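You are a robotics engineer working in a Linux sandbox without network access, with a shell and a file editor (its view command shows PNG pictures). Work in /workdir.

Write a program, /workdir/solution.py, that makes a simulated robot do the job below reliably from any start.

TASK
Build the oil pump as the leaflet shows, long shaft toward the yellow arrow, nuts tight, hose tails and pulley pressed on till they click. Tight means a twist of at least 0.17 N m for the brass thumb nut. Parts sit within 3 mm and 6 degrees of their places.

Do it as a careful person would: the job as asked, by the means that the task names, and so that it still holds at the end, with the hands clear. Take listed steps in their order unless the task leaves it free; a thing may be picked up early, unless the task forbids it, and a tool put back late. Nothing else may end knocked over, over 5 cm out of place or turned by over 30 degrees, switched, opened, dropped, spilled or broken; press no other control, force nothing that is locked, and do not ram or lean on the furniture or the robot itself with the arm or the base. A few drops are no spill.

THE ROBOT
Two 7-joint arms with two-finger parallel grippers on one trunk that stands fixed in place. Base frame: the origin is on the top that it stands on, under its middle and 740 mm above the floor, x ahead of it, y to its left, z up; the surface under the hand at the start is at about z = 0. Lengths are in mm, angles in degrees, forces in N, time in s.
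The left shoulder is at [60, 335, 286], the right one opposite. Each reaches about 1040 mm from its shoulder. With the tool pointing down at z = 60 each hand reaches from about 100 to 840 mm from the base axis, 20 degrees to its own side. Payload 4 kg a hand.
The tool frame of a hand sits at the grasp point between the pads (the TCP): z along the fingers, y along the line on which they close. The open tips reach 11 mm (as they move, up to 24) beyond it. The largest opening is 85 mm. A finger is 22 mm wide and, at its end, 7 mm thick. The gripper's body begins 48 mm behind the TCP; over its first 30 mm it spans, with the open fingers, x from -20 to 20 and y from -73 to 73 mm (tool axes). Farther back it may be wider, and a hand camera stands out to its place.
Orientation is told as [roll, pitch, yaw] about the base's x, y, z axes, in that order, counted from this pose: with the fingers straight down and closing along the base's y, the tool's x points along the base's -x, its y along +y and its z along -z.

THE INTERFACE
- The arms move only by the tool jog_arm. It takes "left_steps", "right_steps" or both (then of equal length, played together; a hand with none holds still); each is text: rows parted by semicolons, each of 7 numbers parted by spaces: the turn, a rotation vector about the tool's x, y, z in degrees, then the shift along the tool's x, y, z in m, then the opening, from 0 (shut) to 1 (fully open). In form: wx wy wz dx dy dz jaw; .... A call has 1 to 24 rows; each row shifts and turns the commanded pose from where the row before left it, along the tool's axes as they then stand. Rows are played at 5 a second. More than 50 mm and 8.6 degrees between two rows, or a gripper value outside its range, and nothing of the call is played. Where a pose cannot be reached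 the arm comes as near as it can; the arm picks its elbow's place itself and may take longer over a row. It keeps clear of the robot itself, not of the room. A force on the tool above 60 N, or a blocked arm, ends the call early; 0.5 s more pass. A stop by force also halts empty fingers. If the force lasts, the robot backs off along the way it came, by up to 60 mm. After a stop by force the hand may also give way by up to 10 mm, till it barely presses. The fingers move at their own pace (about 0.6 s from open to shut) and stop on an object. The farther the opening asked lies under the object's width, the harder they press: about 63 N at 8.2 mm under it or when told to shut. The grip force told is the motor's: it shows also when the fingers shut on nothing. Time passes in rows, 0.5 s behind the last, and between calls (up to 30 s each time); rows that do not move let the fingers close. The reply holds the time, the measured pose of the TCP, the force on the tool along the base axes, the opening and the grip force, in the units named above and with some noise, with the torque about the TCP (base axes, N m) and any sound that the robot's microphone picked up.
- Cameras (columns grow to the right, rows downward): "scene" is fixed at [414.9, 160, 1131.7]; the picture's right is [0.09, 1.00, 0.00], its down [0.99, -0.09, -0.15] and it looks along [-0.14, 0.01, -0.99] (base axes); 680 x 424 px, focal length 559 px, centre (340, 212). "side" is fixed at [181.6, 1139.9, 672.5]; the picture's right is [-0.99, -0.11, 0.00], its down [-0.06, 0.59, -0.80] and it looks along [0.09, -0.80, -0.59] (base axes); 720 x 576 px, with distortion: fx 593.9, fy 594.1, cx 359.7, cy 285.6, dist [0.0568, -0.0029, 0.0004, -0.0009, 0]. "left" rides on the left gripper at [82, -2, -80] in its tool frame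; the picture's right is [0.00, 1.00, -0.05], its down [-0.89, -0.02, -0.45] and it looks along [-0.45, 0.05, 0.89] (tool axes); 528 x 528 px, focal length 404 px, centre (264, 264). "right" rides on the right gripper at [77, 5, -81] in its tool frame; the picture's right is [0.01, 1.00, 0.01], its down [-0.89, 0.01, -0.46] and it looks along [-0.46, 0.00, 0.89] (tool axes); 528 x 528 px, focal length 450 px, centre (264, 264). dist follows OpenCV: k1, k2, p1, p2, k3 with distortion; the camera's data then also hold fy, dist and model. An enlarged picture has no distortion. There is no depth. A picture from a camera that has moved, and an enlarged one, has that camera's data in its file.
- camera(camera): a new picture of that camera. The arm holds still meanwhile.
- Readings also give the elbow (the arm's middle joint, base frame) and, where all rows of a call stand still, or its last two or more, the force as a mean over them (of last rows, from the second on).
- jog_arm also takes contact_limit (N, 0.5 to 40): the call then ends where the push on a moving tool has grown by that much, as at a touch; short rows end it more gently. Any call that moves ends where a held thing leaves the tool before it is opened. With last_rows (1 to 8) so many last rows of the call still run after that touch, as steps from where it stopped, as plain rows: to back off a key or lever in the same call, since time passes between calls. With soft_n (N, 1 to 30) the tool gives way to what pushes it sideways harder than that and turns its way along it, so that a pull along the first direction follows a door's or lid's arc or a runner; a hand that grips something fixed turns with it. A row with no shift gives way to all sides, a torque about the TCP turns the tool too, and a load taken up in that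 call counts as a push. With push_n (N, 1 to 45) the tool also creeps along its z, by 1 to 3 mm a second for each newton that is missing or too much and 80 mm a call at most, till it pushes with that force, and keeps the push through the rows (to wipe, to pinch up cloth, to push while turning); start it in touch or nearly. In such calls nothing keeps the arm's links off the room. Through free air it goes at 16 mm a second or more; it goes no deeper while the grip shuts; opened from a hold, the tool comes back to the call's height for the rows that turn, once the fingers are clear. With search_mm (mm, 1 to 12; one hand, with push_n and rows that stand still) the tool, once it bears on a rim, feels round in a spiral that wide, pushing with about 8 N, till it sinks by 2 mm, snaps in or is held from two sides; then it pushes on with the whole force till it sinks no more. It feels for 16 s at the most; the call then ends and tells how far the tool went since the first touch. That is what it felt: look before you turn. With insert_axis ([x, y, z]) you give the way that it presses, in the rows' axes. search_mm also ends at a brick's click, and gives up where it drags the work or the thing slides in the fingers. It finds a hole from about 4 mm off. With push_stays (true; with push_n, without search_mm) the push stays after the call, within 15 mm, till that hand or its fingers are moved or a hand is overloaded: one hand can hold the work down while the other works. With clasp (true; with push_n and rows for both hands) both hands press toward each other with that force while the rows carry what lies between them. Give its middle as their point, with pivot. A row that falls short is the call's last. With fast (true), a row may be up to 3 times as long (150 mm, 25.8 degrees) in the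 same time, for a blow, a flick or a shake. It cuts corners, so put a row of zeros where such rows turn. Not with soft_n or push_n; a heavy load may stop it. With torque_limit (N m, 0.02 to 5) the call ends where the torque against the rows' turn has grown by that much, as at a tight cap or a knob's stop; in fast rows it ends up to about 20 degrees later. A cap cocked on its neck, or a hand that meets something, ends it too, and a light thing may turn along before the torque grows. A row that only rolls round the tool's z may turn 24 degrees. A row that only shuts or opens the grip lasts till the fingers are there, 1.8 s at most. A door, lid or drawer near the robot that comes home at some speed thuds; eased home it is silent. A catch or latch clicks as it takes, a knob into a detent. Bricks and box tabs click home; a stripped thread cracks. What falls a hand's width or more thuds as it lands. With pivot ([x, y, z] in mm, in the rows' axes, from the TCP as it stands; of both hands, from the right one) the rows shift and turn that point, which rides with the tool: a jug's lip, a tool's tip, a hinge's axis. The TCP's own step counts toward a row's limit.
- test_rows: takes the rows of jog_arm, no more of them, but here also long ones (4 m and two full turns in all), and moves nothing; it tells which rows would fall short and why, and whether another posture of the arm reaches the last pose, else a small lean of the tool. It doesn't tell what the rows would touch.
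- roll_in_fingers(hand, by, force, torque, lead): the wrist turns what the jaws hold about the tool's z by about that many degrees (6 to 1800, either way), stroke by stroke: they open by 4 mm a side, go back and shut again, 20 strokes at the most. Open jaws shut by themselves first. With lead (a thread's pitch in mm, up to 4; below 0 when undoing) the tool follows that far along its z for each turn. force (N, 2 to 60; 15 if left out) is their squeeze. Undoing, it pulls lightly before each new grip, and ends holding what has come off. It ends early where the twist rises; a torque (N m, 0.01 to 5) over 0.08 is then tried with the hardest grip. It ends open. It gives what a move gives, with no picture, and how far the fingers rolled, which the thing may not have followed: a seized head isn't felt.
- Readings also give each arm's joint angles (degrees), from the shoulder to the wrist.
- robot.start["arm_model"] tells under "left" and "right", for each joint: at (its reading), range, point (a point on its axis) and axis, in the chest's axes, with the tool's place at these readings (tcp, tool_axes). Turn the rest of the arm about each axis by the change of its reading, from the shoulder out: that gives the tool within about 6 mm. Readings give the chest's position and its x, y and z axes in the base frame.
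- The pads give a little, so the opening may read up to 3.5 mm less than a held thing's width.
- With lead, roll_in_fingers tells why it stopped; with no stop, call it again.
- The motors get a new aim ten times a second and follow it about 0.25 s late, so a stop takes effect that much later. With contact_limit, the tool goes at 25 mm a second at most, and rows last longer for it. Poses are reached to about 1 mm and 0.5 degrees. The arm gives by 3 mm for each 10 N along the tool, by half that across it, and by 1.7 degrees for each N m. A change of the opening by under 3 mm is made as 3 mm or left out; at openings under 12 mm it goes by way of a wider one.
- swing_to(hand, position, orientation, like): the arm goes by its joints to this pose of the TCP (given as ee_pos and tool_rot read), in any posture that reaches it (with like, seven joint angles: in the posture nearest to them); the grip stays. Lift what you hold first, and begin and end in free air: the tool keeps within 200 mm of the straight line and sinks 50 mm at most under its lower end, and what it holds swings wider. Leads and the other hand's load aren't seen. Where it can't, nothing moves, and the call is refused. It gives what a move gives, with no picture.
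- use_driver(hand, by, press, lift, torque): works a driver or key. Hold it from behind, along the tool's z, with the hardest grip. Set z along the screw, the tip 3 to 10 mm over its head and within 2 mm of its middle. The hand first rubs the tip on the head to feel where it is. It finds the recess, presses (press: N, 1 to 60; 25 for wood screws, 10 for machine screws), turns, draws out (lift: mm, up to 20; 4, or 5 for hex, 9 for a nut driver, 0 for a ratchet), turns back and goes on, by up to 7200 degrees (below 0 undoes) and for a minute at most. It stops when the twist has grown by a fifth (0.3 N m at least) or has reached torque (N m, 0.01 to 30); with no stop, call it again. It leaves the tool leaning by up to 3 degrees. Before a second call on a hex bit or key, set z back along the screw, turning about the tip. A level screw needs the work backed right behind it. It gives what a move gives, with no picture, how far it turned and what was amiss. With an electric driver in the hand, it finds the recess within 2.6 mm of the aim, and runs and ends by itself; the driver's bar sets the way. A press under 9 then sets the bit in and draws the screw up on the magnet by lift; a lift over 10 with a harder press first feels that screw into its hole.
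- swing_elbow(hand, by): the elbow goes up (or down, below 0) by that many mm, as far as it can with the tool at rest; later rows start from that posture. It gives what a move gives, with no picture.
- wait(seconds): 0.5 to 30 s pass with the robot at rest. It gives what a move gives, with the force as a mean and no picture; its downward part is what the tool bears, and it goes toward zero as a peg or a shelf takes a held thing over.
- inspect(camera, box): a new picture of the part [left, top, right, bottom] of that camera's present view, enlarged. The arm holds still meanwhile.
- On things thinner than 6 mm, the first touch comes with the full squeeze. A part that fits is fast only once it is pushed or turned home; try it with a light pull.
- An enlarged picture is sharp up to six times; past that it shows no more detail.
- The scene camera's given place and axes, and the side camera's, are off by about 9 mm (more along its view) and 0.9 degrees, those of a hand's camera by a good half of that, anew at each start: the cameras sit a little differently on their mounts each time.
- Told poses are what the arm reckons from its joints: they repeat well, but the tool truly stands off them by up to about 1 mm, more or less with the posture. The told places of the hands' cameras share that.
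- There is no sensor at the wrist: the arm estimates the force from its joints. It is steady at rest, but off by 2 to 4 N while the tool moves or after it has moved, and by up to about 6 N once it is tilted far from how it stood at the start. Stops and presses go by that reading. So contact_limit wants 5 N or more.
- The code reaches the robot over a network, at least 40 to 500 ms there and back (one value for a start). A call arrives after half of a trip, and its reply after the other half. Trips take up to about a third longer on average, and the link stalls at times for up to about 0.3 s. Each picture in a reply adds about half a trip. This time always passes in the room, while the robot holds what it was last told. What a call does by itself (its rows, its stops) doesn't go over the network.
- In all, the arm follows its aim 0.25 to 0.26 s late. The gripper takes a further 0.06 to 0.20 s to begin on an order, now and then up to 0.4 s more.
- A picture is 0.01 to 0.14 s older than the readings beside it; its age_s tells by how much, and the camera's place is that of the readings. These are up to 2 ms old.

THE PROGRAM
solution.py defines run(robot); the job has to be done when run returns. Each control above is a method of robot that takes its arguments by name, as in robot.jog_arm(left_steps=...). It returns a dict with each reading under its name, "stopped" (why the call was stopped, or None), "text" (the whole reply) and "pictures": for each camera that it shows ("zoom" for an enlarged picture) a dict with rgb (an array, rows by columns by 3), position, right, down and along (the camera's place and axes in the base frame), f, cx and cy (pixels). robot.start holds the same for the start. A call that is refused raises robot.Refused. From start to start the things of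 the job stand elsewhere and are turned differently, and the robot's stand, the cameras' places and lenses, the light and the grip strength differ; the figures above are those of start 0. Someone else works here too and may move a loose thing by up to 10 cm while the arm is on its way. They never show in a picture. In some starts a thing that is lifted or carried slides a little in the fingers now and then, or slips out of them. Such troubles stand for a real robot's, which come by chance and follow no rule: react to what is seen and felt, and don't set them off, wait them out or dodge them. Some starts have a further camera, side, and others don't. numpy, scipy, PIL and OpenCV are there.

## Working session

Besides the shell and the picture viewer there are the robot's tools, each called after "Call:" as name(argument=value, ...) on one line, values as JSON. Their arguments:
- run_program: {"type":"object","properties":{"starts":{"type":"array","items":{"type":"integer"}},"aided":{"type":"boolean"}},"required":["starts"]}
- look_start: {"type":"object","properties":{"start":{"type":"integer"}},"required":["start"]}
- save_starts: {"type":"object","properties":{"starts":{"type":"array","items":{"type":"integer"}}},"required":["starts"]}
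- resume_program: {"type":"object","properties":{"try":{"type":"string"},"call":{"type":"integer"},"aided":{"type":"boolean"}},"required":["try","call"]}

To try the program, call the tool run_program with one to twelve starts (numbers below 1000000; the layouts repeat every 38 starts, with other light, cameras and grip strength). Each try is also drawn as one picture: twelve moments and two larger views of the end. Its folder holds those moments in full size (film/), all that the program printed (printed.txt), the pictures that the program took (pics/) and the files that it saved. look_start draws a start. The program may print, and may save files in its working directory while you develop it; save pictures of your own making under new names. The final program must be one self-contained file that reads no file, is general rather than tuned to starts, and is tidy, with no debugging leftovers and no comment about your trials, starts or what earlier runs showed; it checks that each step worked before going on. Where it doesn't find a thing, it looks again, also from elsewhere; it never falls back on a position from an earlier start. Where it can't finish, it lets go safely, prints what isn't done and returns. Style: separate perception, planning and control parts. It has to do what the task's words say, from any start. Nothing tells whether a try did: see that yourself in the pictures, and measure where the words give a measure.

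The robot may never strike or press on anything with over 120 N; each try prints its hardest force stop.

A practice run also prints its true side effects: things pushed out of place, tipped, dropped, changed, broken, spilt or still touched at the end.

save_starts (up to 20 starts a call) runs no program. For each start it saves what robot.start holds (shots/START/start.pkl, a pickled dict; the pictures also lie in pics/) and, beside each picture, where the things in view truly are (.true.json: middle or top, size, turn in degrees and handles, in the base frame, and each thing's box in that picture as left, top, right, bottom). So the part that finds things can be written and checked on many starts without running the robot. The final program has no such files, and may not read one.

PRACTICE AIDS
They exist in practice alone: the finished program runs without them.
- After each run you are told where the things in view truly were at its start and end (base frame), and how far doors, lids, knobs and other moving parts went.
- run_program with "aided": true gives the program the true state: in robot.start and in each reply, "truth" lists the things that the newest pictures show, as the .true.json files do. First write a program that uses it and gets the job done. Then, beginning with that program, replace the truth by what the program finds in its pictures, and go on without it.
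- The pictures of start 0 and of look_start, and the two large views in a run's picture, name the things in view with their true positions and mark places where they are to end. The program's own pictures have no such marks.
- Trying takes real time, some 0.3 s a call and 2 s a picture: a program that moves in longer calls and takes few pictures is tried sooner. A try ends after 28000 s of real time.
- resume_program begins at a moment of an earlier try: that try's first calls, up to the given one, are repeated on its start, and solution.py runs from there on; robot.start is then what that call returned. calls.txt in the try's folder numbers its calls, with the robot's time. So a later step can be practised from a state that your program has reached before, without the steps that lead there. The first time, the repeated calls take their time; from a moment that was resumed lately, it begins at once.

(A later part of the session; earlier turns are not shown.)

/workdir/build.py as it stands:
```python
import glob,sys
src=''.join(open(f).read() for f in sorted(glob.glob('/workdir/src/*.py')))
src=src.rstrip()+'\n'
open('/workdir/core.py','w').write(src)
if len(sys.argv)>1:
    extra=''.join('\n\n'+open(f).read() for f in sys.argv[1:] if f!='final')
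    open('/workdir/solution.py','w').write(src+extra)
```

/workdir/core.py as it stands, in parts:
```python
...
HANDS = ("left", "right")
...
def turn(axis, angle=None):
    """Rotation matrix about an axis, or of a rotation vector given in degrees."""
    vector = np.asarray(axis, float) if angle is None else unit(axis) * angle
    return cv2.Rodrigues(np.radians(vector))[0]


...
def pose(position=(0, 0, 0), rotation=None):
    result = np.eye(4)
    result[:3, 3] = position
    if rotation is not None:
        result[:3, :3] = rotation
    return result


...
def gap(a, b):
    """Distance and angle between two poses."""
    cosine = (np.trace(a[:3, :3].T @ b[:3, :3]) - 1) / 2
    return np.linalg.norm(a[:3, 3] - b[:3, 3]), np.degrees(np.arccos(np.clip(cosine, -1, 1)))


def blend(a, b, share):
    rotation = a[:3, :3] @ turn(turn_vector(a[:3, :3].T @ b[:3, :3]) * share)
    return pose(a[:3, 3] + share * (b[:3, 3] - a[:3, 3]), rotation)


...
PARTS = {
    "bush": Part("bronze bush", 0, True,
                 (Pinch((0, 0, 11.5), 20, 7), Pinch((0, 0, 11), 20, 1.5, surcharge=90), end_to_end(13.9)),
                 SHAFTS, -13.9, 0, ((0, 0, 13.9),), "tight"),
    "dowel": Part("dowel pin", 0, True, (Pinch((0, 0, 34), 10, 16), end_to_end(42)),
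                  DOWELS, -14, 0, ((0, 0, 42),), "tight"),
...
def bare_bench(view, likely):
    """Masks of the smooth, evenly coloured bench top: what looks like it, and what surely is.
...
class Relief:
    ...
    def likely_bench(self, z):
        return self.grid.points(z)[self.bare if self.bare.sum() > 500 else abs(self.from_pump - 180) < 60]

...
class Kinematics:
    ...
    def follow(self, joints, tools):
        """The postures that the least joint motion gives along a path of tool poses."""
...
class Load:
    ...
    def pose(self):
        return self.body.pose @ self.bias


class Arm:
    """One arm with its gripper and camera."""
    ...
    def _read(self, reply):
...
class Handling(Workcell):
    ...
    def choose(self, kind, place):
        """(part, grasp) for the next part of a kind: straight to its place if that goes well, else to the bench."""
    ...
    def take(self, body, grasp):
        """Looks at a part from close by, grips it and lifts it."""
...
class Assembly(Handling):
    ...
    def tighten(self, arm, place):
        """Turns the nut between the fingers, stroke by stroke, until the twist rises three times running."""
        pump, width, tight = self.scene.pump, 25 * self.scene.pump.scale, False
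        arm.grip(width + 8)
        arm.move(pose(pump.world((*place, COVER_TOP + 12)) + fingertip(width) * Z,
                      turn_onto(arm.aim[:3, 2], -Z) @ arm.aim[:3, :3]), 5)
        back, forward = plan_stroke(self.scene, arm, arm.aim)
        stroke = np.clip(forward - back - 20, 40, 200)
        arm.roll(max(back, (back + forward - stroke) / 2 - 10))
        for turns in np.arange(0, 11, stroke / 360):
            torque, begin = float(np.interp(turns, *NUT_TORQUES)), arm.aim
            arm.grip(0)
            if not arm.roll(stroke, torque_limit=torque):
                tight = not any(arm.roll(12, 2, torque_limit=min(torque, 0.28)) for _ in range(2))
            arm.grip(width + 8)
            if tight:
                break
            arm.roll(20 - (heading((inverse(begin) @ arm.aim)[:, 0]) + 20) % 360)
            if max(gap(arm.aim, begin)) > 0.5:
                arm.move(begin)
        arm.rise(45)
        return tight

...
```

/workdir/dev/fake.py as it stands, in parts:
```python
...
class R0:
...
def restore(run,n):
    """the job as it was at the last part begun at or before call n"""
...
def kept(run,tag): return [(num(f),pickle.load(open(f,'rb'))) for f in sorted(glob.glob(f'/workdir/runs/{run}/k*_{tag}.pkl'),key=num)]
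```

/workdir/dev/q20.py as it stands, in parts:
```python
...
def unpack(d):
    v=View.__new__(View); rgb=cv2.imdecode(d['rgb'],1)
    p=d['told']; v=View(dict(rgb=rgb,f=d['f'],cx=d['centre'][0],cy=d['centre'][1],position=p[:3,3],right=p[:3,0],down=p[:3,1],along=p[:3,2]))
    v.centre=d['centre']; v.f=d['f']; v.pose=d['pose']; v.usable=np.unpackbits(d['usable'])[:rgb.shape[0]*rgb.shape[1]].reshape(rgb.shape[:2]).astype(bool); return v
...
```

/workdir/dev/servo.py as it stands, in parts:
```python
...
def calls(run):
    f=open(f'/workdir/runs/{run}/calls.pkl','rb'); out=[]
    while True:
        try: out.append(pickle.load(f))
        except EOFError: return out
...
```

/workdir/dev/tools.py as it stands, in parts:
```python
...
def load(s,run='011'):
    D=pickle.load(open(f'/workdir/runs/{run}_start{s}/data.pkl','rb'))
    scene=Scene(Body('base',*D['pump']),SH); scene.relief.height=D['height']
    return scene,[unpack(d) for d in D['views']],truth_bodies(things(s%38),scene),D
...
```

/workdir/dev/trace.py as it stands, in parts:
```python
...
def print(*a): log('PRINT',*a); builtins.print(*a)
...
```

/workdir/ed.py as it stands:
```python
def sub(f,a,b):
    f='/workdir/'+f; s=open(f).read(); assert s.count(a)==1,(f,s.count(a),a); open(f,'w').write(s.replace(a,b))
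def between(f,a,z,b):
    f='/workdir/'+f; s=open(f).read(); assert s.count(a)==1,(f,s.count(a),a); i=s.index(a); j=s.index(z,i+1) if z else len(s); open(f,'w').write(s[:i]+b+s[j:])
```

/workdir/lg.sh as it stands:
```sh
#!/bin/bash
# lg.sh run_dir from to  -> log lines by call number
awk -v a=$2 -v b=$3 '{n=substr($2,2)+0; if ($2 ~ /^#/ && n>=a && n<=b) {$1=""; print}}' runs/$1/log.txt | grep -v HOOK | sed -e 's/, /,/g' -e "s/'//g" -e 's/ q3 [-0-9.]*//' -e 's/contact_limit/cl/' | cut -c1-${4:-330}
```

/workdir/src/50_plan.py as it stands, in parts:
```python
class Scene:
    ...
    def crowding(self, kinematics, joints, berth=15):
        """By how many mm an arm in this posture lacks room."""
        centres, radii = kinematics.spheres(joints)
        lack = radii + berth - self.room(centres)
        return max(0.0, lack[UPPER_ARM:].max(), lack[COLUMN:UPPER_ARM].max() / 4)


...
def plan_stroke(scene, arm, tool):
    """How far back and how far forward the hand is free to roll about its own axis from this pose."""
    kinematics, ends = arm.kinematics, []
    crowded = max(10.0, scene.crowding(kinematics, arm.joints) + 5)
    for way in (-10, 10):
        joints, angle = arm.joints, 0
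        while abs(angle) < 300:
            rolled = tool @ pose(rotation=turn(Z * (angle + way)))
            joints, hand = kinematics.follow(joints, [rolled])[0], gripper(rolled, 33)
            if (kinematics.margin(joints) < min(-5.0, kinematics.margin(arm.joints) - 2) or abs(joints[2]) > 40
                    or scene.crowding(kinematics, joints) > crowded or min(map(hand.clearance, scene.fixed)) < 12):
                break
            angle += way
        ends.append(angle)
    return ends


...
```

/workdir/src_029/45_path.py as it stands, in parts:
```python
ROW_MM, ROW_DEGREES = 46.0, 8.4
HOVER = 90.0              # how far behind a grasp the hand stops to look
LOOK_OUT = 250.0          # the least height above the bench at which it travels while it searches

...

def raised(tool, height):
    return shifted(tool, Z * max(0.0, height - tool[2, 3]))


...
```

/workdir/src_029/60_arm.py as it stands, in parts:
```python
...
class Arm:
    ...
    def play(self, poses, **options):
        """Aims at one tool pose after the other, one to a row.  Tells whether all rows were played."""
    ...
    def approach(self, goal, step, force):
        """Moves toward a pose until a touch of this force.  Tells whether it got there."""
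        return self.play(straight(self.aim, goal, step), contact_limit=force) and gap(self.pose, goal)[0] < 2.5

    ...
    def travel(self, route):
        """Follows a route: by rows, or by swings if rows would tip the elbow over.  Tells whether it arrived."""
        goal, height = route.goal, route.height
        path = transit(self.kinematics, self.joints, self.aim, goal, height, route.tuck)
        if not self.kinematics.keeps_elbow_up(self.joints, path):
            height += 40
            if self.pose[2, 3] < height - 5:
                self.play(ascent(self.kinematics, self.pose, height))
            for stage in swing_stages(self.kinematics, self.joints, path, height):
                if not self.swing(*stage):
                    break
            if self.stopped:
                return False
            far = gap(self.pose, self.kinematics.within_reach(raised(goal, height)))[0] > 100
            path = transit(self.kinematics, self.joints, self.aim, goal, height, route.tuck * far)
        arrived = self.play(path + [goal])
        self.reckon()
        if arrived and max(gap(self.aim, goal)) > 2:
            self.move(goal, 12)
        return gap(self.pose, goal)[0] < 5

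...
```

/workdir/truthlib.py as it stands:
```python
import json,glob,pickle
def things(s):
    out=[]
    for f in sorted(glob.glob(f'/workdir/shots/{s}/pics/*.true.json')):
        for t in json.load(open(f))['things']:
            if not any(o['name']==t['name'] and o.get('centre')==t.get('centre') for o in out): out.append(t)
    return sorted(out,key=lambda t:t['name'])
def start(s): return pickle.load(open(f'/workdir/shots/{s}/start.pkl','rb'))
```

```bash
cd /workdir/dev; export OMP_NUM_THREADS=1; cat > q24.py <<'E'
from fake import *
from servo import calls
import os
D=[]
for run in sorted(os.path.basename(r) for p in sys.argv[1:] for r in glob.glob(f'/workdir/runs/{p}*')):
    if not os.path.exists(f'/workdir/runs/{run}/start.pkl'): continue
    r=R0.__new__(R0); r.start=pickle.load(open(f'/workdir/runs/{run}/start.pkl','rb')); A={h:Arm(r,h) for h in HANDS}
    try: C=list(calls(run))
    except Exception as e: continue
    for n,name,k,rep in C:
        if name not in('jog_arm','swing_to'): continue
        h=k.get('hand') or ('left' if 'left_steps' in k else 'right'); a=A[h]; q0,p=a.joints,a.pose; a._read(rep)
        if name=='jog_arm' and not rep['stopped'] and gap(p,a.pose)[0]>100:
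            P=[]
            for row in k[h+'_steps'].split(';'):
                x=np.array(row.split(),float); p=p@pose(x[3:6]*1000,turn(x[:3])); P.append(p)
            Q=np.array([q0]+a.kinematics.follow(q0,P)); R=abs(np.diff(Q,axis=0))
            D.append((R.max(),abs(Q[-1,2]-a.joints[2])))
D=np.array(D)
for lo in range(4,18):
    m=(D[:,0]>=lo)&(D[:,0]<lo+1+99*(lo==17))
    if m.any(): print(lo,m.sum(),np.percentile(D[m,1],[50,90,100]).round(1))
E
python3 q24.py 027 029
```

```text
4 88 [0.6 1.6 4.5]
5 101 [0.6 1.4 3.4]
6 198 [0.7 1.6 3.3]
7 146 [0.7 1.8 4.9]
8 85 [ 0.8  1.9 17.5]
9 60 [0.5 1.7 2.6]
10 48 [0.8 1.7 2.7]
11 22 [1.0 5.3 9.7]
12 16 [1.6 5.8 6.8]
13 8 [19.6 42.3 52.5]
14 14 [ 7.1 21.4 23.2]
15 2 [ 8.8 14.1 15.4]
16 4 [10.4 18.2 21.0]
17 4 [ 4.5 15.2 19.6]
```

```bash
cd /workdir; python3 - <<'E'
from ed import *
sub('src/45_path.py','''ROW_MM, ROW_DEGREES = 46.0, 8.4
''','''ROW_MM, ROW_DEGREES = 46.0, 8.4
ROW_JOINT_DEGREES = 11.0  # a joint that has to turn faster lags, and the elbow strays
''')
sub('src/45_path.py','''def raised(tool, height):''','''def unhurried(kinematics, joints, start, path):
    """The path with those rows halved in which a joint would have to turn too fast."""
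    turns = abs(np.diff([joints] + kinematics.follow(joints, path), axis=0)).max(1)
    return [blend(a, b, share) for a, b, most in zip([start] + path, path, turns)
            for share in ((0.5, 1) if most > ROW_JOINT_DEGREES else (1,))]


def raised(tool, height):''')
sub('src/60_arm.py','''        arrived = self.play(path + [goal])''','''        arrived = self.play(unhurried(self.kinematics, self.joints, self.aim, path) + [goal])''')
sub('src/50_plan.py','''    crowded = max(10.0, scene.crowding(kinematics, arm.joints) + 5)
''','''    crowded, tipped = max(10.0, scene.crowding(kinematics, arm.joints) + 5), max(40.0, abs(arm.joints[2]) + 2)
''')
sub('src/50_plan.py''','''or abs(joints[2]) > 40
''','''or abs(joints[2]) > tipped
''')
E
python3 build.py; grep -n "tipped" src/50_plan.py; awk '{n=substr($2,2)+0} n>=600 && n<=720' runs/029_start1181/log.txt | grep -vE "torque_limit" | cut -d' ' -f2- | sed 's/, /,/g; s/  */ /g; s/torque_limit/tl/; s/contact_limit/cl/; s/ M \[[^]]*\]//; s/{.position.*} t/t/' | cut -c1-170 | grep -vE "jog_ . (1|2|3) t" | head -90
```

```text
237:    crowded, tipped = max(10.0, scene.crowding(kinematics, arm.joints) + 5), max(40.0, abs(arm.joints[2]) + 2)
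243:            if (kinematics.margin(joints) < min(-5.0, kinematics.margin(arm.joints) - 2) or abs(joints[2]) > tipped
#603 jog_ l 24 t 1466.1 [338.3,152.6,90.8] [0.0,-0.1,-46.6] F [-0.1,0.2,0.3] o 32.4 0.1 q3 27.3 
#607 jog_ l 24 t 1480.2 [339.0,152.4,90.8] [-0.1,-0.2,-46.6] F [0.0,1.1,-1.3] o 32.8 0.0 q3 27.5 
#611 jog_ l 24 t 1494.1 [338.9,152.5,90.4] [0.3,0.0,-46.7] F [1.1,0.7,0.6] o 32.4 0.0 q3 27.6 
#615 jog_ l 24 t 1508.1 [338.3,152.8,90.6] [0.1,-0.2,-46.3] F [-0.3,0.6,-0.8] o 32.8 0.1 q3 27.4 
#621 jog_ l 4 t 1519.7 [338.7,152.9,135.1] [-0.1,0.2,165.3] F [-1.1,-0.4,-0.6] o 32.8 0.1 q3 -15.4 
#622 pump [0.37 1.1 0.02] score 0.533
#622 seated nut [-0.07 -0.05 -0.03] [ 0.28 -0.15 -0.02] score 0.698
#622 ===== nut (-50,34)
#622 chosen right cost 381.901 direct False open 38.459 width 24.459 tilt 30.0 [ 61.64 181.36 2.64]
#623 jog_ l 13 t 1553.6 [388.8,520.4,370.0] [0.0,-0.1,-150.1] F [1.2,1.0,-0.5] o 32.8 0.0 q3 11.5 
#624 jog_ r 18 t 1558.1 [95.9,146.0,97.2] [0.0,-29.9,135.2] F [0.0,-0.9,-0.1] o 38.5 0.1 q3 -17.9 
#625 recognise nut -> nut [-0.48 -0.47 0.02] ang 0.013 tilt 180.0 score 0.76
#626 jog_ r 2 {'cl': 12} t 1561.0 [82.5,158.2,66.8] [0.0,-29.9,135.3] F [1.1,-1.8,0.5] o 38.5 0.0 q3 -20.5 
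#627 jog_ r 11 {'cl': 9} t 1564.1 [63.6,177.4,19.7] [-0.1,-29.9,135.3] F [0.3,-0.6,1.8] o 38.5 0.0 q3 -24.6 
#629 held False [ 0.71 0.88 -1.28] [0.02 0.12 0.28] score 0.749
#629 held False [ 0.92 0.25 -1.37] [-0. 0.12 0.2 ] score 0.747
#630 jog_ r 6 t 1568.0 [62.4,177.7,45.1] [-0.1,-29.9,135.3] F [0.7,-1.6,-0.1] o 22.7 43.9 q3 -21.3 
#630 put down
#632 swin r 1 t 1590.1 [283.3,160.9,182.8] [-14.6,26.0,-177.1] F [-0.7,-2.7,-0.3] o 22.7 43.9 q3 0.9 
#633 swin r 1 t 1593.8 [494.4,450.8,181.3] [-0.1,59.8,-150.0] F [-0.7,-1.5,0.2] o 22.7 43.6 q3 1.5 
#634 jog_ r 5 t 1595.7 [494.8,450.8,33.1] [0.0,60.1,-150.0] F [-0.5,-2.1,-0.7] o 22.7 44.1 q3 10.9 
#635 held True [ 0.04 -0.07 0.03] [-0.01 0.02 0. ] score 0.762
#636 jog_ r 3 {'cl': 9} t 1597.7 [495.1,451.2,20.8] [0.0,60.1,-150.0] F [0.0,-2.3,0.1] o 22.7 43.9 q3 11.2 
#637 jog_ r 8 {'cl': 6} t 1600.2 [495.1,451.3,13.2] [0.0,60.1,-150.0] F [-0.2,-3.4,2.1] o 22.7 43.4 q3 11.6 stopped in row 8 (right hand): the force on the tool changed b
#639 jog_ r 4 t 1603.4 [494.7,451.0,58.4] [0.0,60.1,-149.9] F [-0.9,-2.4,0.6] o 31.0 0.0 q3 10.5 
#639 chosen left cost 105.126 direct False open 38.459 width 24.459 tilt 30.0 [510. 460. 4.3]
#640 jog_ l 7 t 1635.6 [174.3,527.6,370.4] [0.0,-0.2,-119.6] F [0.5,0.7,-0.8] o 38.9 0.0 q3 20.7 
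#641 jog_ r 24 t 1641.7 [559.5,-246.0,369.2] [-5.8,11.7,120.8] F [-1.0,-1.1,-0.7] o 31.0 0.1 q3 -7.8 
#642 jog_ r 5 t 1643.6 [439.6,-329.9,370.2] [0.1,-0.2,100.1] F [-0.1,-2.0,0.2] o 31.0 0.1 q3 -1.9 
#643 jog_ l 14 t 1647.2 [566.2,492.2,96.7] [-0.2,-29.8,-149.8] F [-0.5,1.7,-1.1] o 38.9 0.0 q3 12.3 
#644 recognise nut -> nut [ 0.96 1.03 -0. ] ang 0.63 tilt 90.285 score 0.778
#645 jog_ l 2 {'cl': 12} t 1650.0 [552.0,484.3,66.9] [-0.2,-29.9,-150.3] F [-0.7,1.3,-0.4] o 38.9 0.0 q3 12.1 
#646 jog_ l 11 {'cl': 9} t 1653.1 [528.1,470.7,19.4] [0.2,-30.2,-151.0] F [-1.5,1.5,-0.7] o 38.9 0.2 q3 11.4 
#648 held False [-0.61 -0.06 1.55] [-0.01 0.44 -0.74] score 0.746
#649 jog_ l 6 t 1657.2 [527.9,471.2,44.2] [0.2,-30.2,-151.0] F [0.0,1.6,-2.4] o 22.7 43.7 q3 11.5 
#649 put down
#650 jog_ r 7 t 1687.0 [258.8,-445.0,369.4] [-0.1,0.1,69.9] F [1.1,-1.2,0.1] o 31.0 0.0 q3 10.4 
#651 jog_ l 7 t 1688.6 [527.4,471.1,191.3] [0.2,-30.0,-150.9] F [-0.5,1.3,-1.6] o 0.0 35.3 q3 11.7 stopped in row 4 (left hand): the held thing left the tool =M heard: th
#652 PRINT Trying again: the brass thumb nut slipped out of the fingers.
#653 jog_ l 11 t 1693.0 [468.1,462.0,258.7] [-0.2,23.5,-179.9] F [0.2,0.4,-0.9] o 85.0 0.1 q3 3.0 
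#659 found [('pu',355,-203),('bl',246,-139),('ho',370,-16),('ho',155,-49),('nu',565,586)]
#659 chosen left cost 90.798 direct False open 38.459 width 24.459 tilt 19.002 [564.9 586.33 3.6 ]
#660 jog_ l 9 t 1729.9 [609.6,588.2,106.5] [-0.1,-19.0,-177.0] F [-0.7,1.8,-0.9] o 38.5 0.0 q3 11.3 
#661 recognise nut -> nut [0.27 0.17 0. ] ang 0.495 tilt 64.471 score 0.757
#662 jog_ l 2 {'cl': 12} t 1732.8 [599.4,588.7,74.1] [0.3,-19.6,-176.5] F [0.6,0.4,0.1] o 38.5 0.0 q3 11.1 
#663 jog_ l 11 {'cl': 9} t 1735.8 [580.8,587.5,21.8] [0.3,-19.6,-176.5] F [0.2,1.4,-0.2] o 38.5 0.0 q3 10.8 
#665 held False [-0.39 0.26 0.91] [0. 0.01 0.02] score 0.759
#666 jog_ l 6 t 1739.5 [581.2,587.5,47.6] [0.2,-19.5,-176.5] F [-0.5,1.2,0.2] o 0.0 30.9 q3 10.9 stopped in row 6 (left hand): the held thing left the tool =M 
#667 PRINT Trying again: the brass thumb nut slipped out of the fingers.
#668 jog_ l 6 t 1743.1 [575.3,585.8,263.1] [0.1,-19.2,-176.6] F [-0.1,1.1,-0.2] o 85.0 0.0 q3 11.1 left hand out of reach,approached as far as the arm can: row 6 (row 6: 
#669 swin l 1 t 1749.7 [558.3,548.1,282.3] [-0.1,23.3,-90.0] F [-0.4,0.4,-0.2] o 85.0 0.3 q3 3.0 
#676 found [('pu',355,-203),('bl',246,-139),('ho',370,-16),('ho',155,-49),('nu',587,589)]
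#676 chosen left cost 341.807 direct False open 38.459 width 24.459 tilt 60.0 [587.06 589.13 2.59]
#677 swin l 1 t 1798.6 [495.1,589.8,188.4] [0.1,59.8,179.9] F [-0.2,0.8,-1.1] o 85.0 0.0 q3 3.3 
#678 jog_ l 5 t 1800.6 [494.5,589.1,59.0] [0.2,60.0,-179.9] F [-1.0,0.0,-1.2] o 38.5 0.1 q3 21.8 
#679 recognise nut -> nut [0.06 0.53 0. ] ang 0.003 tilt 180.0 score 0.751
#680 jog_ l 2 {'cl': 12} t 1803.5 [525.9,589.3,41.4] [0.3,60.0,-179.8] F [-1.7,-0.4,-1.2] o 38.5 0.0 q3 26.8 
#681 jog_ l 12 {'cl': 9} t 1806.8 [573.5,589.6,13.9] [0.2,60.0,-179.8] F [-0.6,1.4,-0.8] o 38.5 0.1 q3 27.4 
#683 held False [ 0.01 -0.18 0.53] [ 0.01 -0.19 0.39] score 0.726
#683 held False [-0.21 -0.06 0.22] [ 0.01 -0.21 0.37] score 0.726
#684 jog_ l 6 t 1810.9 [574.4,589.6,39.5] [0.2,60.0,-179.8] F [-0.3,-0.1,-1.6] o 22.7 43.8 q3 28.6 
#684 put down
#685 jog_ l 4 t 1842.6 [574.0,589.3,183.0] [0.2,59.9,-179.9] F [0.5,0.9,-2.1] o 22.7 43.6 q3 34.3 
#686 swin l 1 t 1846.9 [478.1,358.1,181.9] [56.7,19.8,-174.4] F [-0.1,0.8,-3.0] o 22.7 44.1 q3 -0.8 
#687 swin l 1 t 1852.7 [529.9,475.6,182.4] [0.0,-29.8,-150.1] F [0.2,0.2,-1.0] o 22.7 43.9 q3 0.1 
#688 jog_ l 5 t 1854.5 [530.2,475.8,43.5] [0.0,-29.7,-150.1] F [-0.7,1.2,-0.9] o 22.7 44.2 q3 0.4 
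#689 held True [0.09 0.11 0.08] [0.01 0. 0.02] score 0.841
#690 jog_ l 3 {'cl': 9} t 1856.6 [529.5,475.8,30.2] [0.0,-29.8,-149.6] F [0.3,1.7,-1.3] o 22.7 43.4 q3 0.5 
#691 jog_ l 8 {'cl': 6} t 1859.0 [529.9,475.7,18.7] [0.0,-29.8,-149.6] F [-0.7,1.4,3.2] o 22.7 43.6 q3 0.5 
#694 jog_ l 4 t 1863.4 [530.3,475.8,63.9] [0.0,-29.7,-149.6] F [-0.2,1.4,-1.5] o 31.0 0.1 q3 0.5 
#694 chosen right cost 137.072 direct False open 38.459 width 24.459 tilt 45.0 [520. 470. 4.6]
#695 jog_ l 16 t 1897.6 [157.4,696.2,369.9] [-0.1,-0.2,-104.9] F [0.6,1.4,-0.4] o 31.0 0.0 q3 18.9 
#696 swin r 1 t 1901.3 [387.2,-391.5,359.0] [7.2,11.9,152.3] F [0.4,-0.9,0.4] o 31.0 0.0 q3 0.3 
#697 swin r 1 t 1904.3 [373.6,-236.0,306.4] [27.5,0.7,-116.9] F [0.1,-2.9,-0.2] o 31.0 0.0 q3 -2.1 
#698 swin r 1 t 1907.2 [446.6,37.3,223.0] [26.4,-29.4,-39.4] F [-0.8,-2.6,-0.3] o 31.0 0.0 q3 -1.3 
#699 swin r 1 t 1911.8 [445.4,427.3,186.2] [0.2,-45.0,29.9] F [-1.0,-2.6,0.8] o 31.0 0.1 q3 -0.7 
#700 jog_ r 4 t 1913.4 [445.0,427.2,80.6] [0.2,-45.1,29.9] F [0.2,-3.7,0.1] o 38.9 0.1 q3 3.7 
#701 recognise nut -> nut [-2.18 -0.39 0. ] ang 0.83 tilt 90.121 score 0.817
#702 jog_ r 2 {'cl': 12} t 1916.5 [465.4,437.8,55.9] [0.1,-45.0,30.9] F [-1.3,-2.1,-0.6] o 38.9 0.0 q3 2.1 
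#703 jog_ r 12 {'cl': 9} t 1919.8 [498.8,457.7,16.3] [0.1,-45.0,30.8] F [-1.5,-1.8,1.1] o 38.9 0.2 q3 -1.6 
#705 held False [-0.03 0.24 1.05] [0. 0.5 0.15] score 0.727
#706 jog_ r 6 t 1923.8 [498.6,457.5,41.5] [0.1,-45.0,30.9] F [-1.2,-3.3,-1.3] o 22.7 44.0 q3 -2.1 
#706 put down
#707 jog_ r 24 t 1932.9 [512.9,449.0,63.9] [0.4,44.6,-119.7] F [-0.2,-2.4,-0.1] o 22.7 43.4 q3 -1.2 
#709 held True [ 0.03 -0.02 0.03] [0.02 0. 0.02] score 0.754
#710 jog_ r 3 {'cl': 9} t 1937.0 [512.7,448.2,38.7] [0.4,44.6,-119.7] F [-1.2,-2.8,-0.2] o 22.7 43.9 q3 -1.2 
#711 jog_ r 8 {'cl': 6} t 1939.5 [513.5,449.4,26.6] [0.5,44.9,-119.6] F [0.8,-2.5,2.2] o 22.7 44.0 q3 -1.1 
#714 jog_ r 4 t 1943.5 [513.2,448.8,71.7] [0.5,44.8,-119.6] F [-0.8,-3.3,2.1] o 31.0 0.1 q3 -1.2 
#714 chosen left cost 19.153 direct True open 38.459 width 24.459 tilt 0.0 [520. 460. 2.29]
#715 jog_ r 24 t 1949.9 [520.0,-266.5,379.1] [-0.3,5.9,-172.5] F [0.6,-2.8,0.1] o 31.0 0.2 q3 5.4 
```

```bash
cd /workdir; cat dev/mkresume.py; grep -n "def measure_pump" -A16 src/28_measure.py; cat dev/stress.py
```

```text
# mkresume.py RUN N [only] -> dev/resume.py : continues RUN from the part begun at call N
import sys,glob,base64,zlib,pickle
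run,n=sys.argv[1],int(sys.argv[2]); d=f'/workdir/runs/{run}/'
S=pickle.load(open(glob.glob(d+'s%03d_*.pkl'%n)[0],'rb')); st=pickle.load(open(d+'start.pkl','rb'))
blob=base64.b85encode(zlib.compress(pickle.dumps((S,st)))).decode()
open('/workdir/dev/resume.py','w').write('import base64,zlib\n_S,_ST=pickle.loads(zlib.decompress(base64.b85decode(%r)))\nLOST=%s\n'%(blob,sys.argv[3] if len(sys.argv)>3 else None)+'''
def run(robot):
    try:
        now=robot.start; robot=Spy(robot); robot.start=_ST; pickle.dump(_ST,open('start.pkl','wb')); job=JOB[0]=Assembly(robot); S=_S
        for a in job.arms.values(): a.move=lambda *x:None; a.look=lambda a=a:a.lens
        job.find_pump(_ST['pictures']); sc=job.scene
        sc.pump=Body(*S['pump']); sc.loose=[Body(*t) for t in S['loose']]; sc.upset=set(S['upset'])
        for (k,p),f in S['fitted'].items(): sc.build_in(k,p,sc.seat(k,p,yaw=heading(f[:,0])))
        sc.relief.height=S['height'].astype(float); sc.relief.bench=S['bench']
        for h,v in S['arms'].items():
            a=job.arms[h]; del a.move,a.look; vars(a).update(v); a._read(now); a.aim=a.pose
        job.last_used=job.arms[S['last']]
        if LOST:
            job.last_used=job.arms[LOST[2]]; sc.loose=[b for b in sc.loose if b.kind!=LOST[0]]; sc.upset.add(LOST[0]); job.last_seen[LOST[0]]=np.array(LOST[1],float)
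        try:
            for kind,part in PARTS.items():
                for place in part.places:
                    if (kind,place) not in sc.fitted: job.fit(kind,place)
            print('The oil pump is built.')
        except (Setback,robot.Refused) as e: print('Stopped:',e,len(job.unfinished()))
        job.clear_hands()
    except Exception: log(traceback.format_exc()); builtins.print('CRASH')
''')
211:def measure_pump(pump, view, others):
212-    """The pump measured anew: at its known height from above, at its known distance from the side."""
213-    sight = unit(pump.world((0, 0, COVER_TOP)) - view.eye)
214-    about = pose(pump.pose[:3, 3], turn_onto(Z, Z if sight[2] < -0.6 else sight * (1, 1, 0)))
215-    return refit(pump, [view], (1, 1, 0.1, 0.01, 0.01, 0.03), (2, 1.5, 0.9, 0.5, 0.3), others, about)
216-
217-
_rng=np.random.default_rng(); _due=[False]; _travel=Arm.travel
def travel(self,route):
    if self.load and _due[0] and gap(self.pose,route.goal)[0]>80:
        _due[0]=False
        path=transit(self.kinematics,self.joints,self.aim,route.goal,route.height,route.tuck)
        k=int(np.clip(_rng.integers(2,9),1,max(1,len(path)-5))); path=[self.aim]+path[:k+2]; rows=[]
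        for i,(a,b) in enumerate(itertools.pairwise(path)):
            s=inverse(a)@b; rows.append(' '.join('%.6f'%x for x in(*turn_vector(s[:3,:3]),*s[:3,3]/1000,0 if i<k else min(1,(self.load.width+22)/85))))
        log('STRESS drop',self.load.body.kind,path[k][:3,3])
        self.call('jog_arm',path,**{self.hand+'_steps':'; '.join(rows)})
        self.grip(min(85,self.load.width+22)); self.grip(0)
    return _travel(self,route)
Arm.travel=travel
_fit0=Assembly.fit
def fit(self,kind,place):
    _due[0]=True
    try: _fit0(self,kind,place)
    except Setback as e:
        print('GAVE UP',kind,e); self.clear_hands(); self.scene.build_in(kind,place,self.scene.seat(kind,place))
Assembly.fit=fit
def print(*a):
    log('PRINT',*a)
    if 'Trying' not in a[0]: builtins.print(*a)
```

```bash
cd /workdir; export OMP_NUM_THREADS=1; python3 dev/mkresume.py 029_start1194 122 && python3 - <<'E'
from ed import *
sub('dev/resume.py','''        try:
            for kind,part in PARTS.items():
''','''        job.search=lambda *a:None
        for _ in range(3):
            try: job.take(*job.choose('bush',(-18,0)))
            except Setback as e: print('GUARD TEST',e)
        del job.search
        try:
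            for kind,part in list(PARTS.items())[:1]:
''')
E
python3 build.py dev/log.py dev/trace.py dev/resume.py
```

```text
(no output)
```

Call:
resume_program(try="029_start1194", call=122)

```text
start 1194: the program ran to its end; ended at 371 s after 54 calls; force stops 0; side effects: none; picture: runs/030_start1194/film.png
truly, at the start (base frame, mm): gear case middle [63.0, 145.0, 2.0], turned 22.0 degrees; pump cover middle [334.0, 194.0, 5.0], turned 175.0 degrees; long shaft gear middle [104.0, 31.0, 33.0], turned -104.0 degrees; short shaft gear middle [378.0, -106.0, 14.0], turned 85.0 degrees; bronze bush middle [90.0, -127.0, -1.0], turned 159.0 degrees; dowel pin middle [194.0, -283.0, 18.0], turned -100.0 degrees; bronze bush middle [373.0, 61.0, -1.0], turned -172.0 degrees; dowel pin middle [189.0, -325.0, 18.0], turned -163.0 degrees; hose tail middle [93.0, -208.0, 0.0], turned -80.0 degrees; hose tail middle [364.0, -294.0, 0.0], turned -88.0 degrees; brass thumb nut middle [201.0, 178.0, 2.0], turned 42.0 degrees; brass thumb nut middle [175.0, 19.0, 2.0], turned -54.0 degrees; brass thumb nut middle [160.0, 375.0, 2.0], turned 80.0 degrees; brass thumb nut middle [409.0, 295.0, 2.0], turned -162.0 degrees; belt pulley middle [338.0, -363.0, 0.0], turned -12.0 degrees; oil pump leaflet middle [546.0, -63.0, 122.0], turned -86.0 degrees
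truly, at the end (base frame, mm): gear case middle [63.0, 145.0, 2.0], turned 22.0 degrees; pump cover middle [334.0, 194.0, 5.0], turned 175.0 degrees; long shaft gear middle [104.0, 31.0, 33.0], turned -104.0 degrees; short shaft gear middle [378.0, -106.0, 14.0], turned 85.0 degrees; bronze bush middle [258.0, 5.0, 18.0], turned 68.0 degrees; dowel pin middle [194.0, -283.0, 18.0], turned -100.0 degrees; bronze bush middle [255.0, -29.0, 18.0], turned -15.0 degrees; dowel pin middle [189.0, -325.0, 18.0], turned -163.0 degrees; hose tail middle [93.0, -208.0, 0.0], turned -80.0 degrees; hose tail middle [364.0, -294.0, 0.0], turned -88.0 degrees; brass thumb nut middle [201.0, 178.0, 2.0], turned 42.0 degrees; brass thumb nut middle [175.0, 19.0, 2.0], turned -54.0 degrees; brass thumb nut middle [160.0, 375.0, 2.0], turned 80.0 degrees; brass thumb nut middle [409.0, 295.0, 2.0], turned -162.0 degrees; belt pulley middle [338.0, -363.0, 0.0], turned -12.0 degrees; jerrycan cap middle [493.0, -554.0, 183.0], turned -78.0 degrees
GUARD TEST the bronze bush was not where it had been
GUARD TEST no bronze bush was found
GUARD TEST no bronze bush was found
The oil pump is built.
```

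```bash
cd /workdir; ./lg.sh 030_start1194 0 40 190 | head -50
```

```text
 #0 chosen right cost 362.007 direct False open 32.773 width 18.773 tilt 30.058 [ 628.68 -602.62 2.07]
 #1 jog_ l 14 t 274.3 [441.0,330.3,369.5] [0.0,-0.2,180.0] F [-0.5,-0.6,-1.1] M [0.04,-0.28,-0.03] o 0.0 67.0
 #2 jog_ r 19 t 278.7 [574.3,-631.2,241.8] [0.1,-30.0,27.6] F [0.1,0.5,1.2] M [-0.21,0.27,0.22] o 32.7 0.0
 #3 jog_ r 6 {cl: 10} t 285.5 [574.7,-630.4,97.5] [0.4,-29.9,27.6] F [0.5,-2.0,4.0] M [-0.08,0.31,0.62] o 32.7 0.0
 #4 recognise bush -> bush [31.5 -0.69 0. ] ang 11.433 tilt 90.059 score 0.048
 #4 PRINT GUARD TEST the bronze bush was not where it had been
 #4 PRINT GUARD TEST no bronze bush was found
 #4 PRINT GUARD TEST no bronze bush was found
 #4 ===== bush (-18,0)
 #5 jog_ r 5 t 288.3 [574.6,-630.8,282.7] [0.4,-30.1,27.5] F [-0.3,-0.3,0.7] M [-0.26,0.15,0.16] o 85.1 0.0
 #6 swin r 1 {position: [535.35,-511.36,282.48],orientation: [-1.52,-26.91,41.76],like: [-36.5,22.5,0.0,89.1,-29.1,64.0,-90.1]} t 290.1 [534.9,-511.0,282.9] [-1.8,-27.1,41.9] F [-0.3,0.2,0.5
 #7 swin r 1 {position: [395.89,-287.65,290.11],orientation: [-4.13,-16.39,82.31],like: [-8.0,1.9,0.0,110.5,-18.2,64.5,-82.9]} t 292.1 [395.5,-287.3,290.6] [-4.0,-16.4,82.1] F [0.0,-0.4,0.9]
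 #8 swin r 1 {position: [304.16,-129.81,335.37],orientation: [-4.31,-1.94,129.82],like: [37.0,-2.1,0.0,103.6,-2.2,74.3,-86.8]} t 294.8 [304.1,-129.5,335.1] [-4.2,-1.9,129.8] F [1.0,-1.8,0.8]
 #9 swin r 1 {position: [178.22,-10.38,385.99],orientation: [-1.9,14.76,179.44],like: [82.6,-0.2,0.0,94.1,14.5,82.6,-84.3]} t 297.6 [177.6,-10.7,385.7] [-1.9,14.7,179.5] F [1.1,-1.5,1.2] M [
 #10 jog_ r 3 t 298.8 [177.8,-10.2,386.0] [-1.9,14.7,179.4] F [1.1,-1.7,1.0] M [-0.06,0.29,0.21] o 85.1 0.2
 #16 found [(nu,410,294),(pu,338,-364),(do,189,-325),(nu,161,375),(bl,222,-244),(co,335,192),(ca,65,144),(sh,379,-107),(lo,105,31),(nu,203,177),(nu,177,18),(ho,364,-295),(ho,94,-208),(bu,387
 #16 chosen left cost 57.512 direct True open 32.773 width 18.773 tilt 30.0 [386.88 -16.73 -0.99]
 #17 jog_ r 14 t 317.0 [349.9,-407.5,370.2] [0.0,-0.1,84.9] F [-0.3,-0.2,1.0] M [0.07,0.02,0.22] o 85.1 0.1
 #18 swin l 1 {position: [344.25,210.37,240.73],orientation: [-17.32,-17.94,88.8],like: [47.4,3.7,0.0,122.0,29.4,58.3,29.9]} t 319.6 [343.4,210.0,240.3] [-17.1,-18.0,88.6] F [0.2,-1.5,1.2] M
 #19 swin l 1 {position: [337.58,-16.73,182.48],orientation: [-0.0,-30.0,0.0],like: [70.3,21.1,0.0,115.4,44.7,42.0,76.0]} t 322.7 [338.0,-16.9,182.6] [0.0,-29.9,-0.1] F [-1.7,-0.2,1.4] M [0.
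 #20 jog_ l 4 t 324.1 [337.4,-16.4,102.1] [0.0,-29.9,0.0] F [-1.5,-1.5,1.0] M [0.08,-0.42,0.23] o 32.7 0.0
 #21 recognise bush -> bush [-1.85 1.43 -0.05] ang 0.045 tilt 0.001 score 0.911
 #22 jog_ l 2 {cl: 12} t 326.3 [353.0,-15.0,72.4] [0.0,-29.9,0.0] F [-1.1,-1.9,0.4] M [0.22,-0.32,0.24] o 32.7 0.0
 #23 jog_ l 12 {cl: 9} t 329.3 [381.1,-16.0,24.6] [0.0,-29.9,0.0] F [-1.4,-1.1,-0.6] M [-0.03,-0.45,0.09] o 32.7 0.0
 #24 jog_ l 1 t 330.8 [381.1,-15.9,24.9] [0.0,-29.9,0.0] F [-0.9,-1.2,-0.1] M [-0.05,-0.37,0.1] o 18.6 84.3
 #25 held False [-0.46 -0.64 1.17] [-0.02 0.09 -0.12] score 0.819
 #25 held False [-0.94 -0.15 1.4 ] [-0. 0.09 -0.08] score 0.819
 #26 jog_ l 6 t 332.8 [381.1,-16.3,50.4] [0.0,-29.9,0.0] F [-1.7,-1.8,-0.9] M [0.17,-0.48,0.11] o 18.6 83.5
 #27 jog_ l 24 t 338.3 [259.0,-29.6,75.1] [-0.2,-30.0,159.3] F [-0.3,-0.3,-0.8] M [0.0,0.0,-0.01] o 18.6 83.6
 #28 jog_ l 1 t 339.1 [258.9,-29.7,75.9] [-0.2,-29.9,159.2] F [-0.4,-0.2,-0.9] M [-0.03,0.03,0.02] o 18.6 83.3
 #29 held True [ 0.01 -0.39 -0.01] [-0.02 0.02 -0.01] score 0.874
 #30 jog_ l 3 t 340.5 [258.4,-29.9,62.5] [-0.2,-29.9,159.3] F [-0.5,-0.5,-1.3] M [0.2,-0.02,-0.14] o 18.6 83.3
 #31 pump [ 0.51 -0.18 0.44] score 0.65
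 #32 jog_ l 1 {cl: 10} t 341.5 [258.2,-29.4,58.6] [-0.2,-30.0,159.2] F [-0.5,-0.7,-1.9] M [0.29,0.04,0.12] o 18.6 83.6
 #33 jog_ l 4 {cl: 8} t 342.9 [259.0,-29.9,51.0] [0.0,-29.5,159.3] F [2.3,-0.8,2.2] M [0.09,0.1,0.11] o 18.6 84.0
 #34 jog_ l 1 t 343.6 [259.0,-29.9,51.0] [0.0,-29.5,159.3] F [0.5,-0.8,-0.4] M [0.1,0.14,0.13] o 18.6 83.6
 #35 jog_ l 2 t 344.6 [258.9,-29.8,51.0] [0.2,-29.3,159.2] F [1.0,-2.8,5.4] M [0.13,0.09,0.1] o 18.6 84.2
 #36 jog_ l 2 t 345.6 [258.9,-29.7,50.9] [0.3,-29.3,159.1] F [1.0,-2.7,13.6] M [0.18,0.11,0.11] o 18.6 83.8
 #37 jog_ l 2 t 346.6 [258.9,-29.7,50.9] [0.3,-29.3,159.1] F [0.9,-2.5,22.2] M [0.23,0.12,0.1] o 18.6 83.7
 #38 jog_ l 2 t 347.6 [258.9,-29.7,50.9] [0.3,-29.2,159.1] F [2.0,-1.6,30.5] M [0.27,0.1,0.1] o 18.6 84.2
 #39 jog_ l 2 t 348.6 [258.9,-29.6,50.8] [0.5,-29.2,159.0] F [0.6,-2.1,38.9] M [0.31,0.11,0.12] o 18.6 84.1
 #40 jog_ l 3 t 349.8 [258.9,-29.7,51.0] [0.4,-29.2,159.0] F [0.4,-1.3,0.4] M [0.09,0.09,0.07] o 18.6 83.5
 #40 lowered True [-18.36 -1.01 -5.55]
```

```bash
cd /workdir; export OMP_NUM_THREADS=1; python3 build.py dev/log.py dev/trace.py; cd dev; python3 - <<'E'
from fake import *
import time
c=restore('029_start1194',122); k,d=kept('029_start1194','watch')[2]; v=unpack(d['view']); print(k)
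b,t=bare_bench(v,c.scene.relief.likely_bench(c.scene.bench)); t0=time.time(); j=ndimage.binary_propagation(t,mask=b); print(time.time()-t0,b.sum(),t.sum(),j.sum())
z=np.zeros_like(b); print(ndimage.binary_propagation(z,mask=z).sum())
E
```

```text
67
0.00932931900024414 591657 439805 546936
0
```

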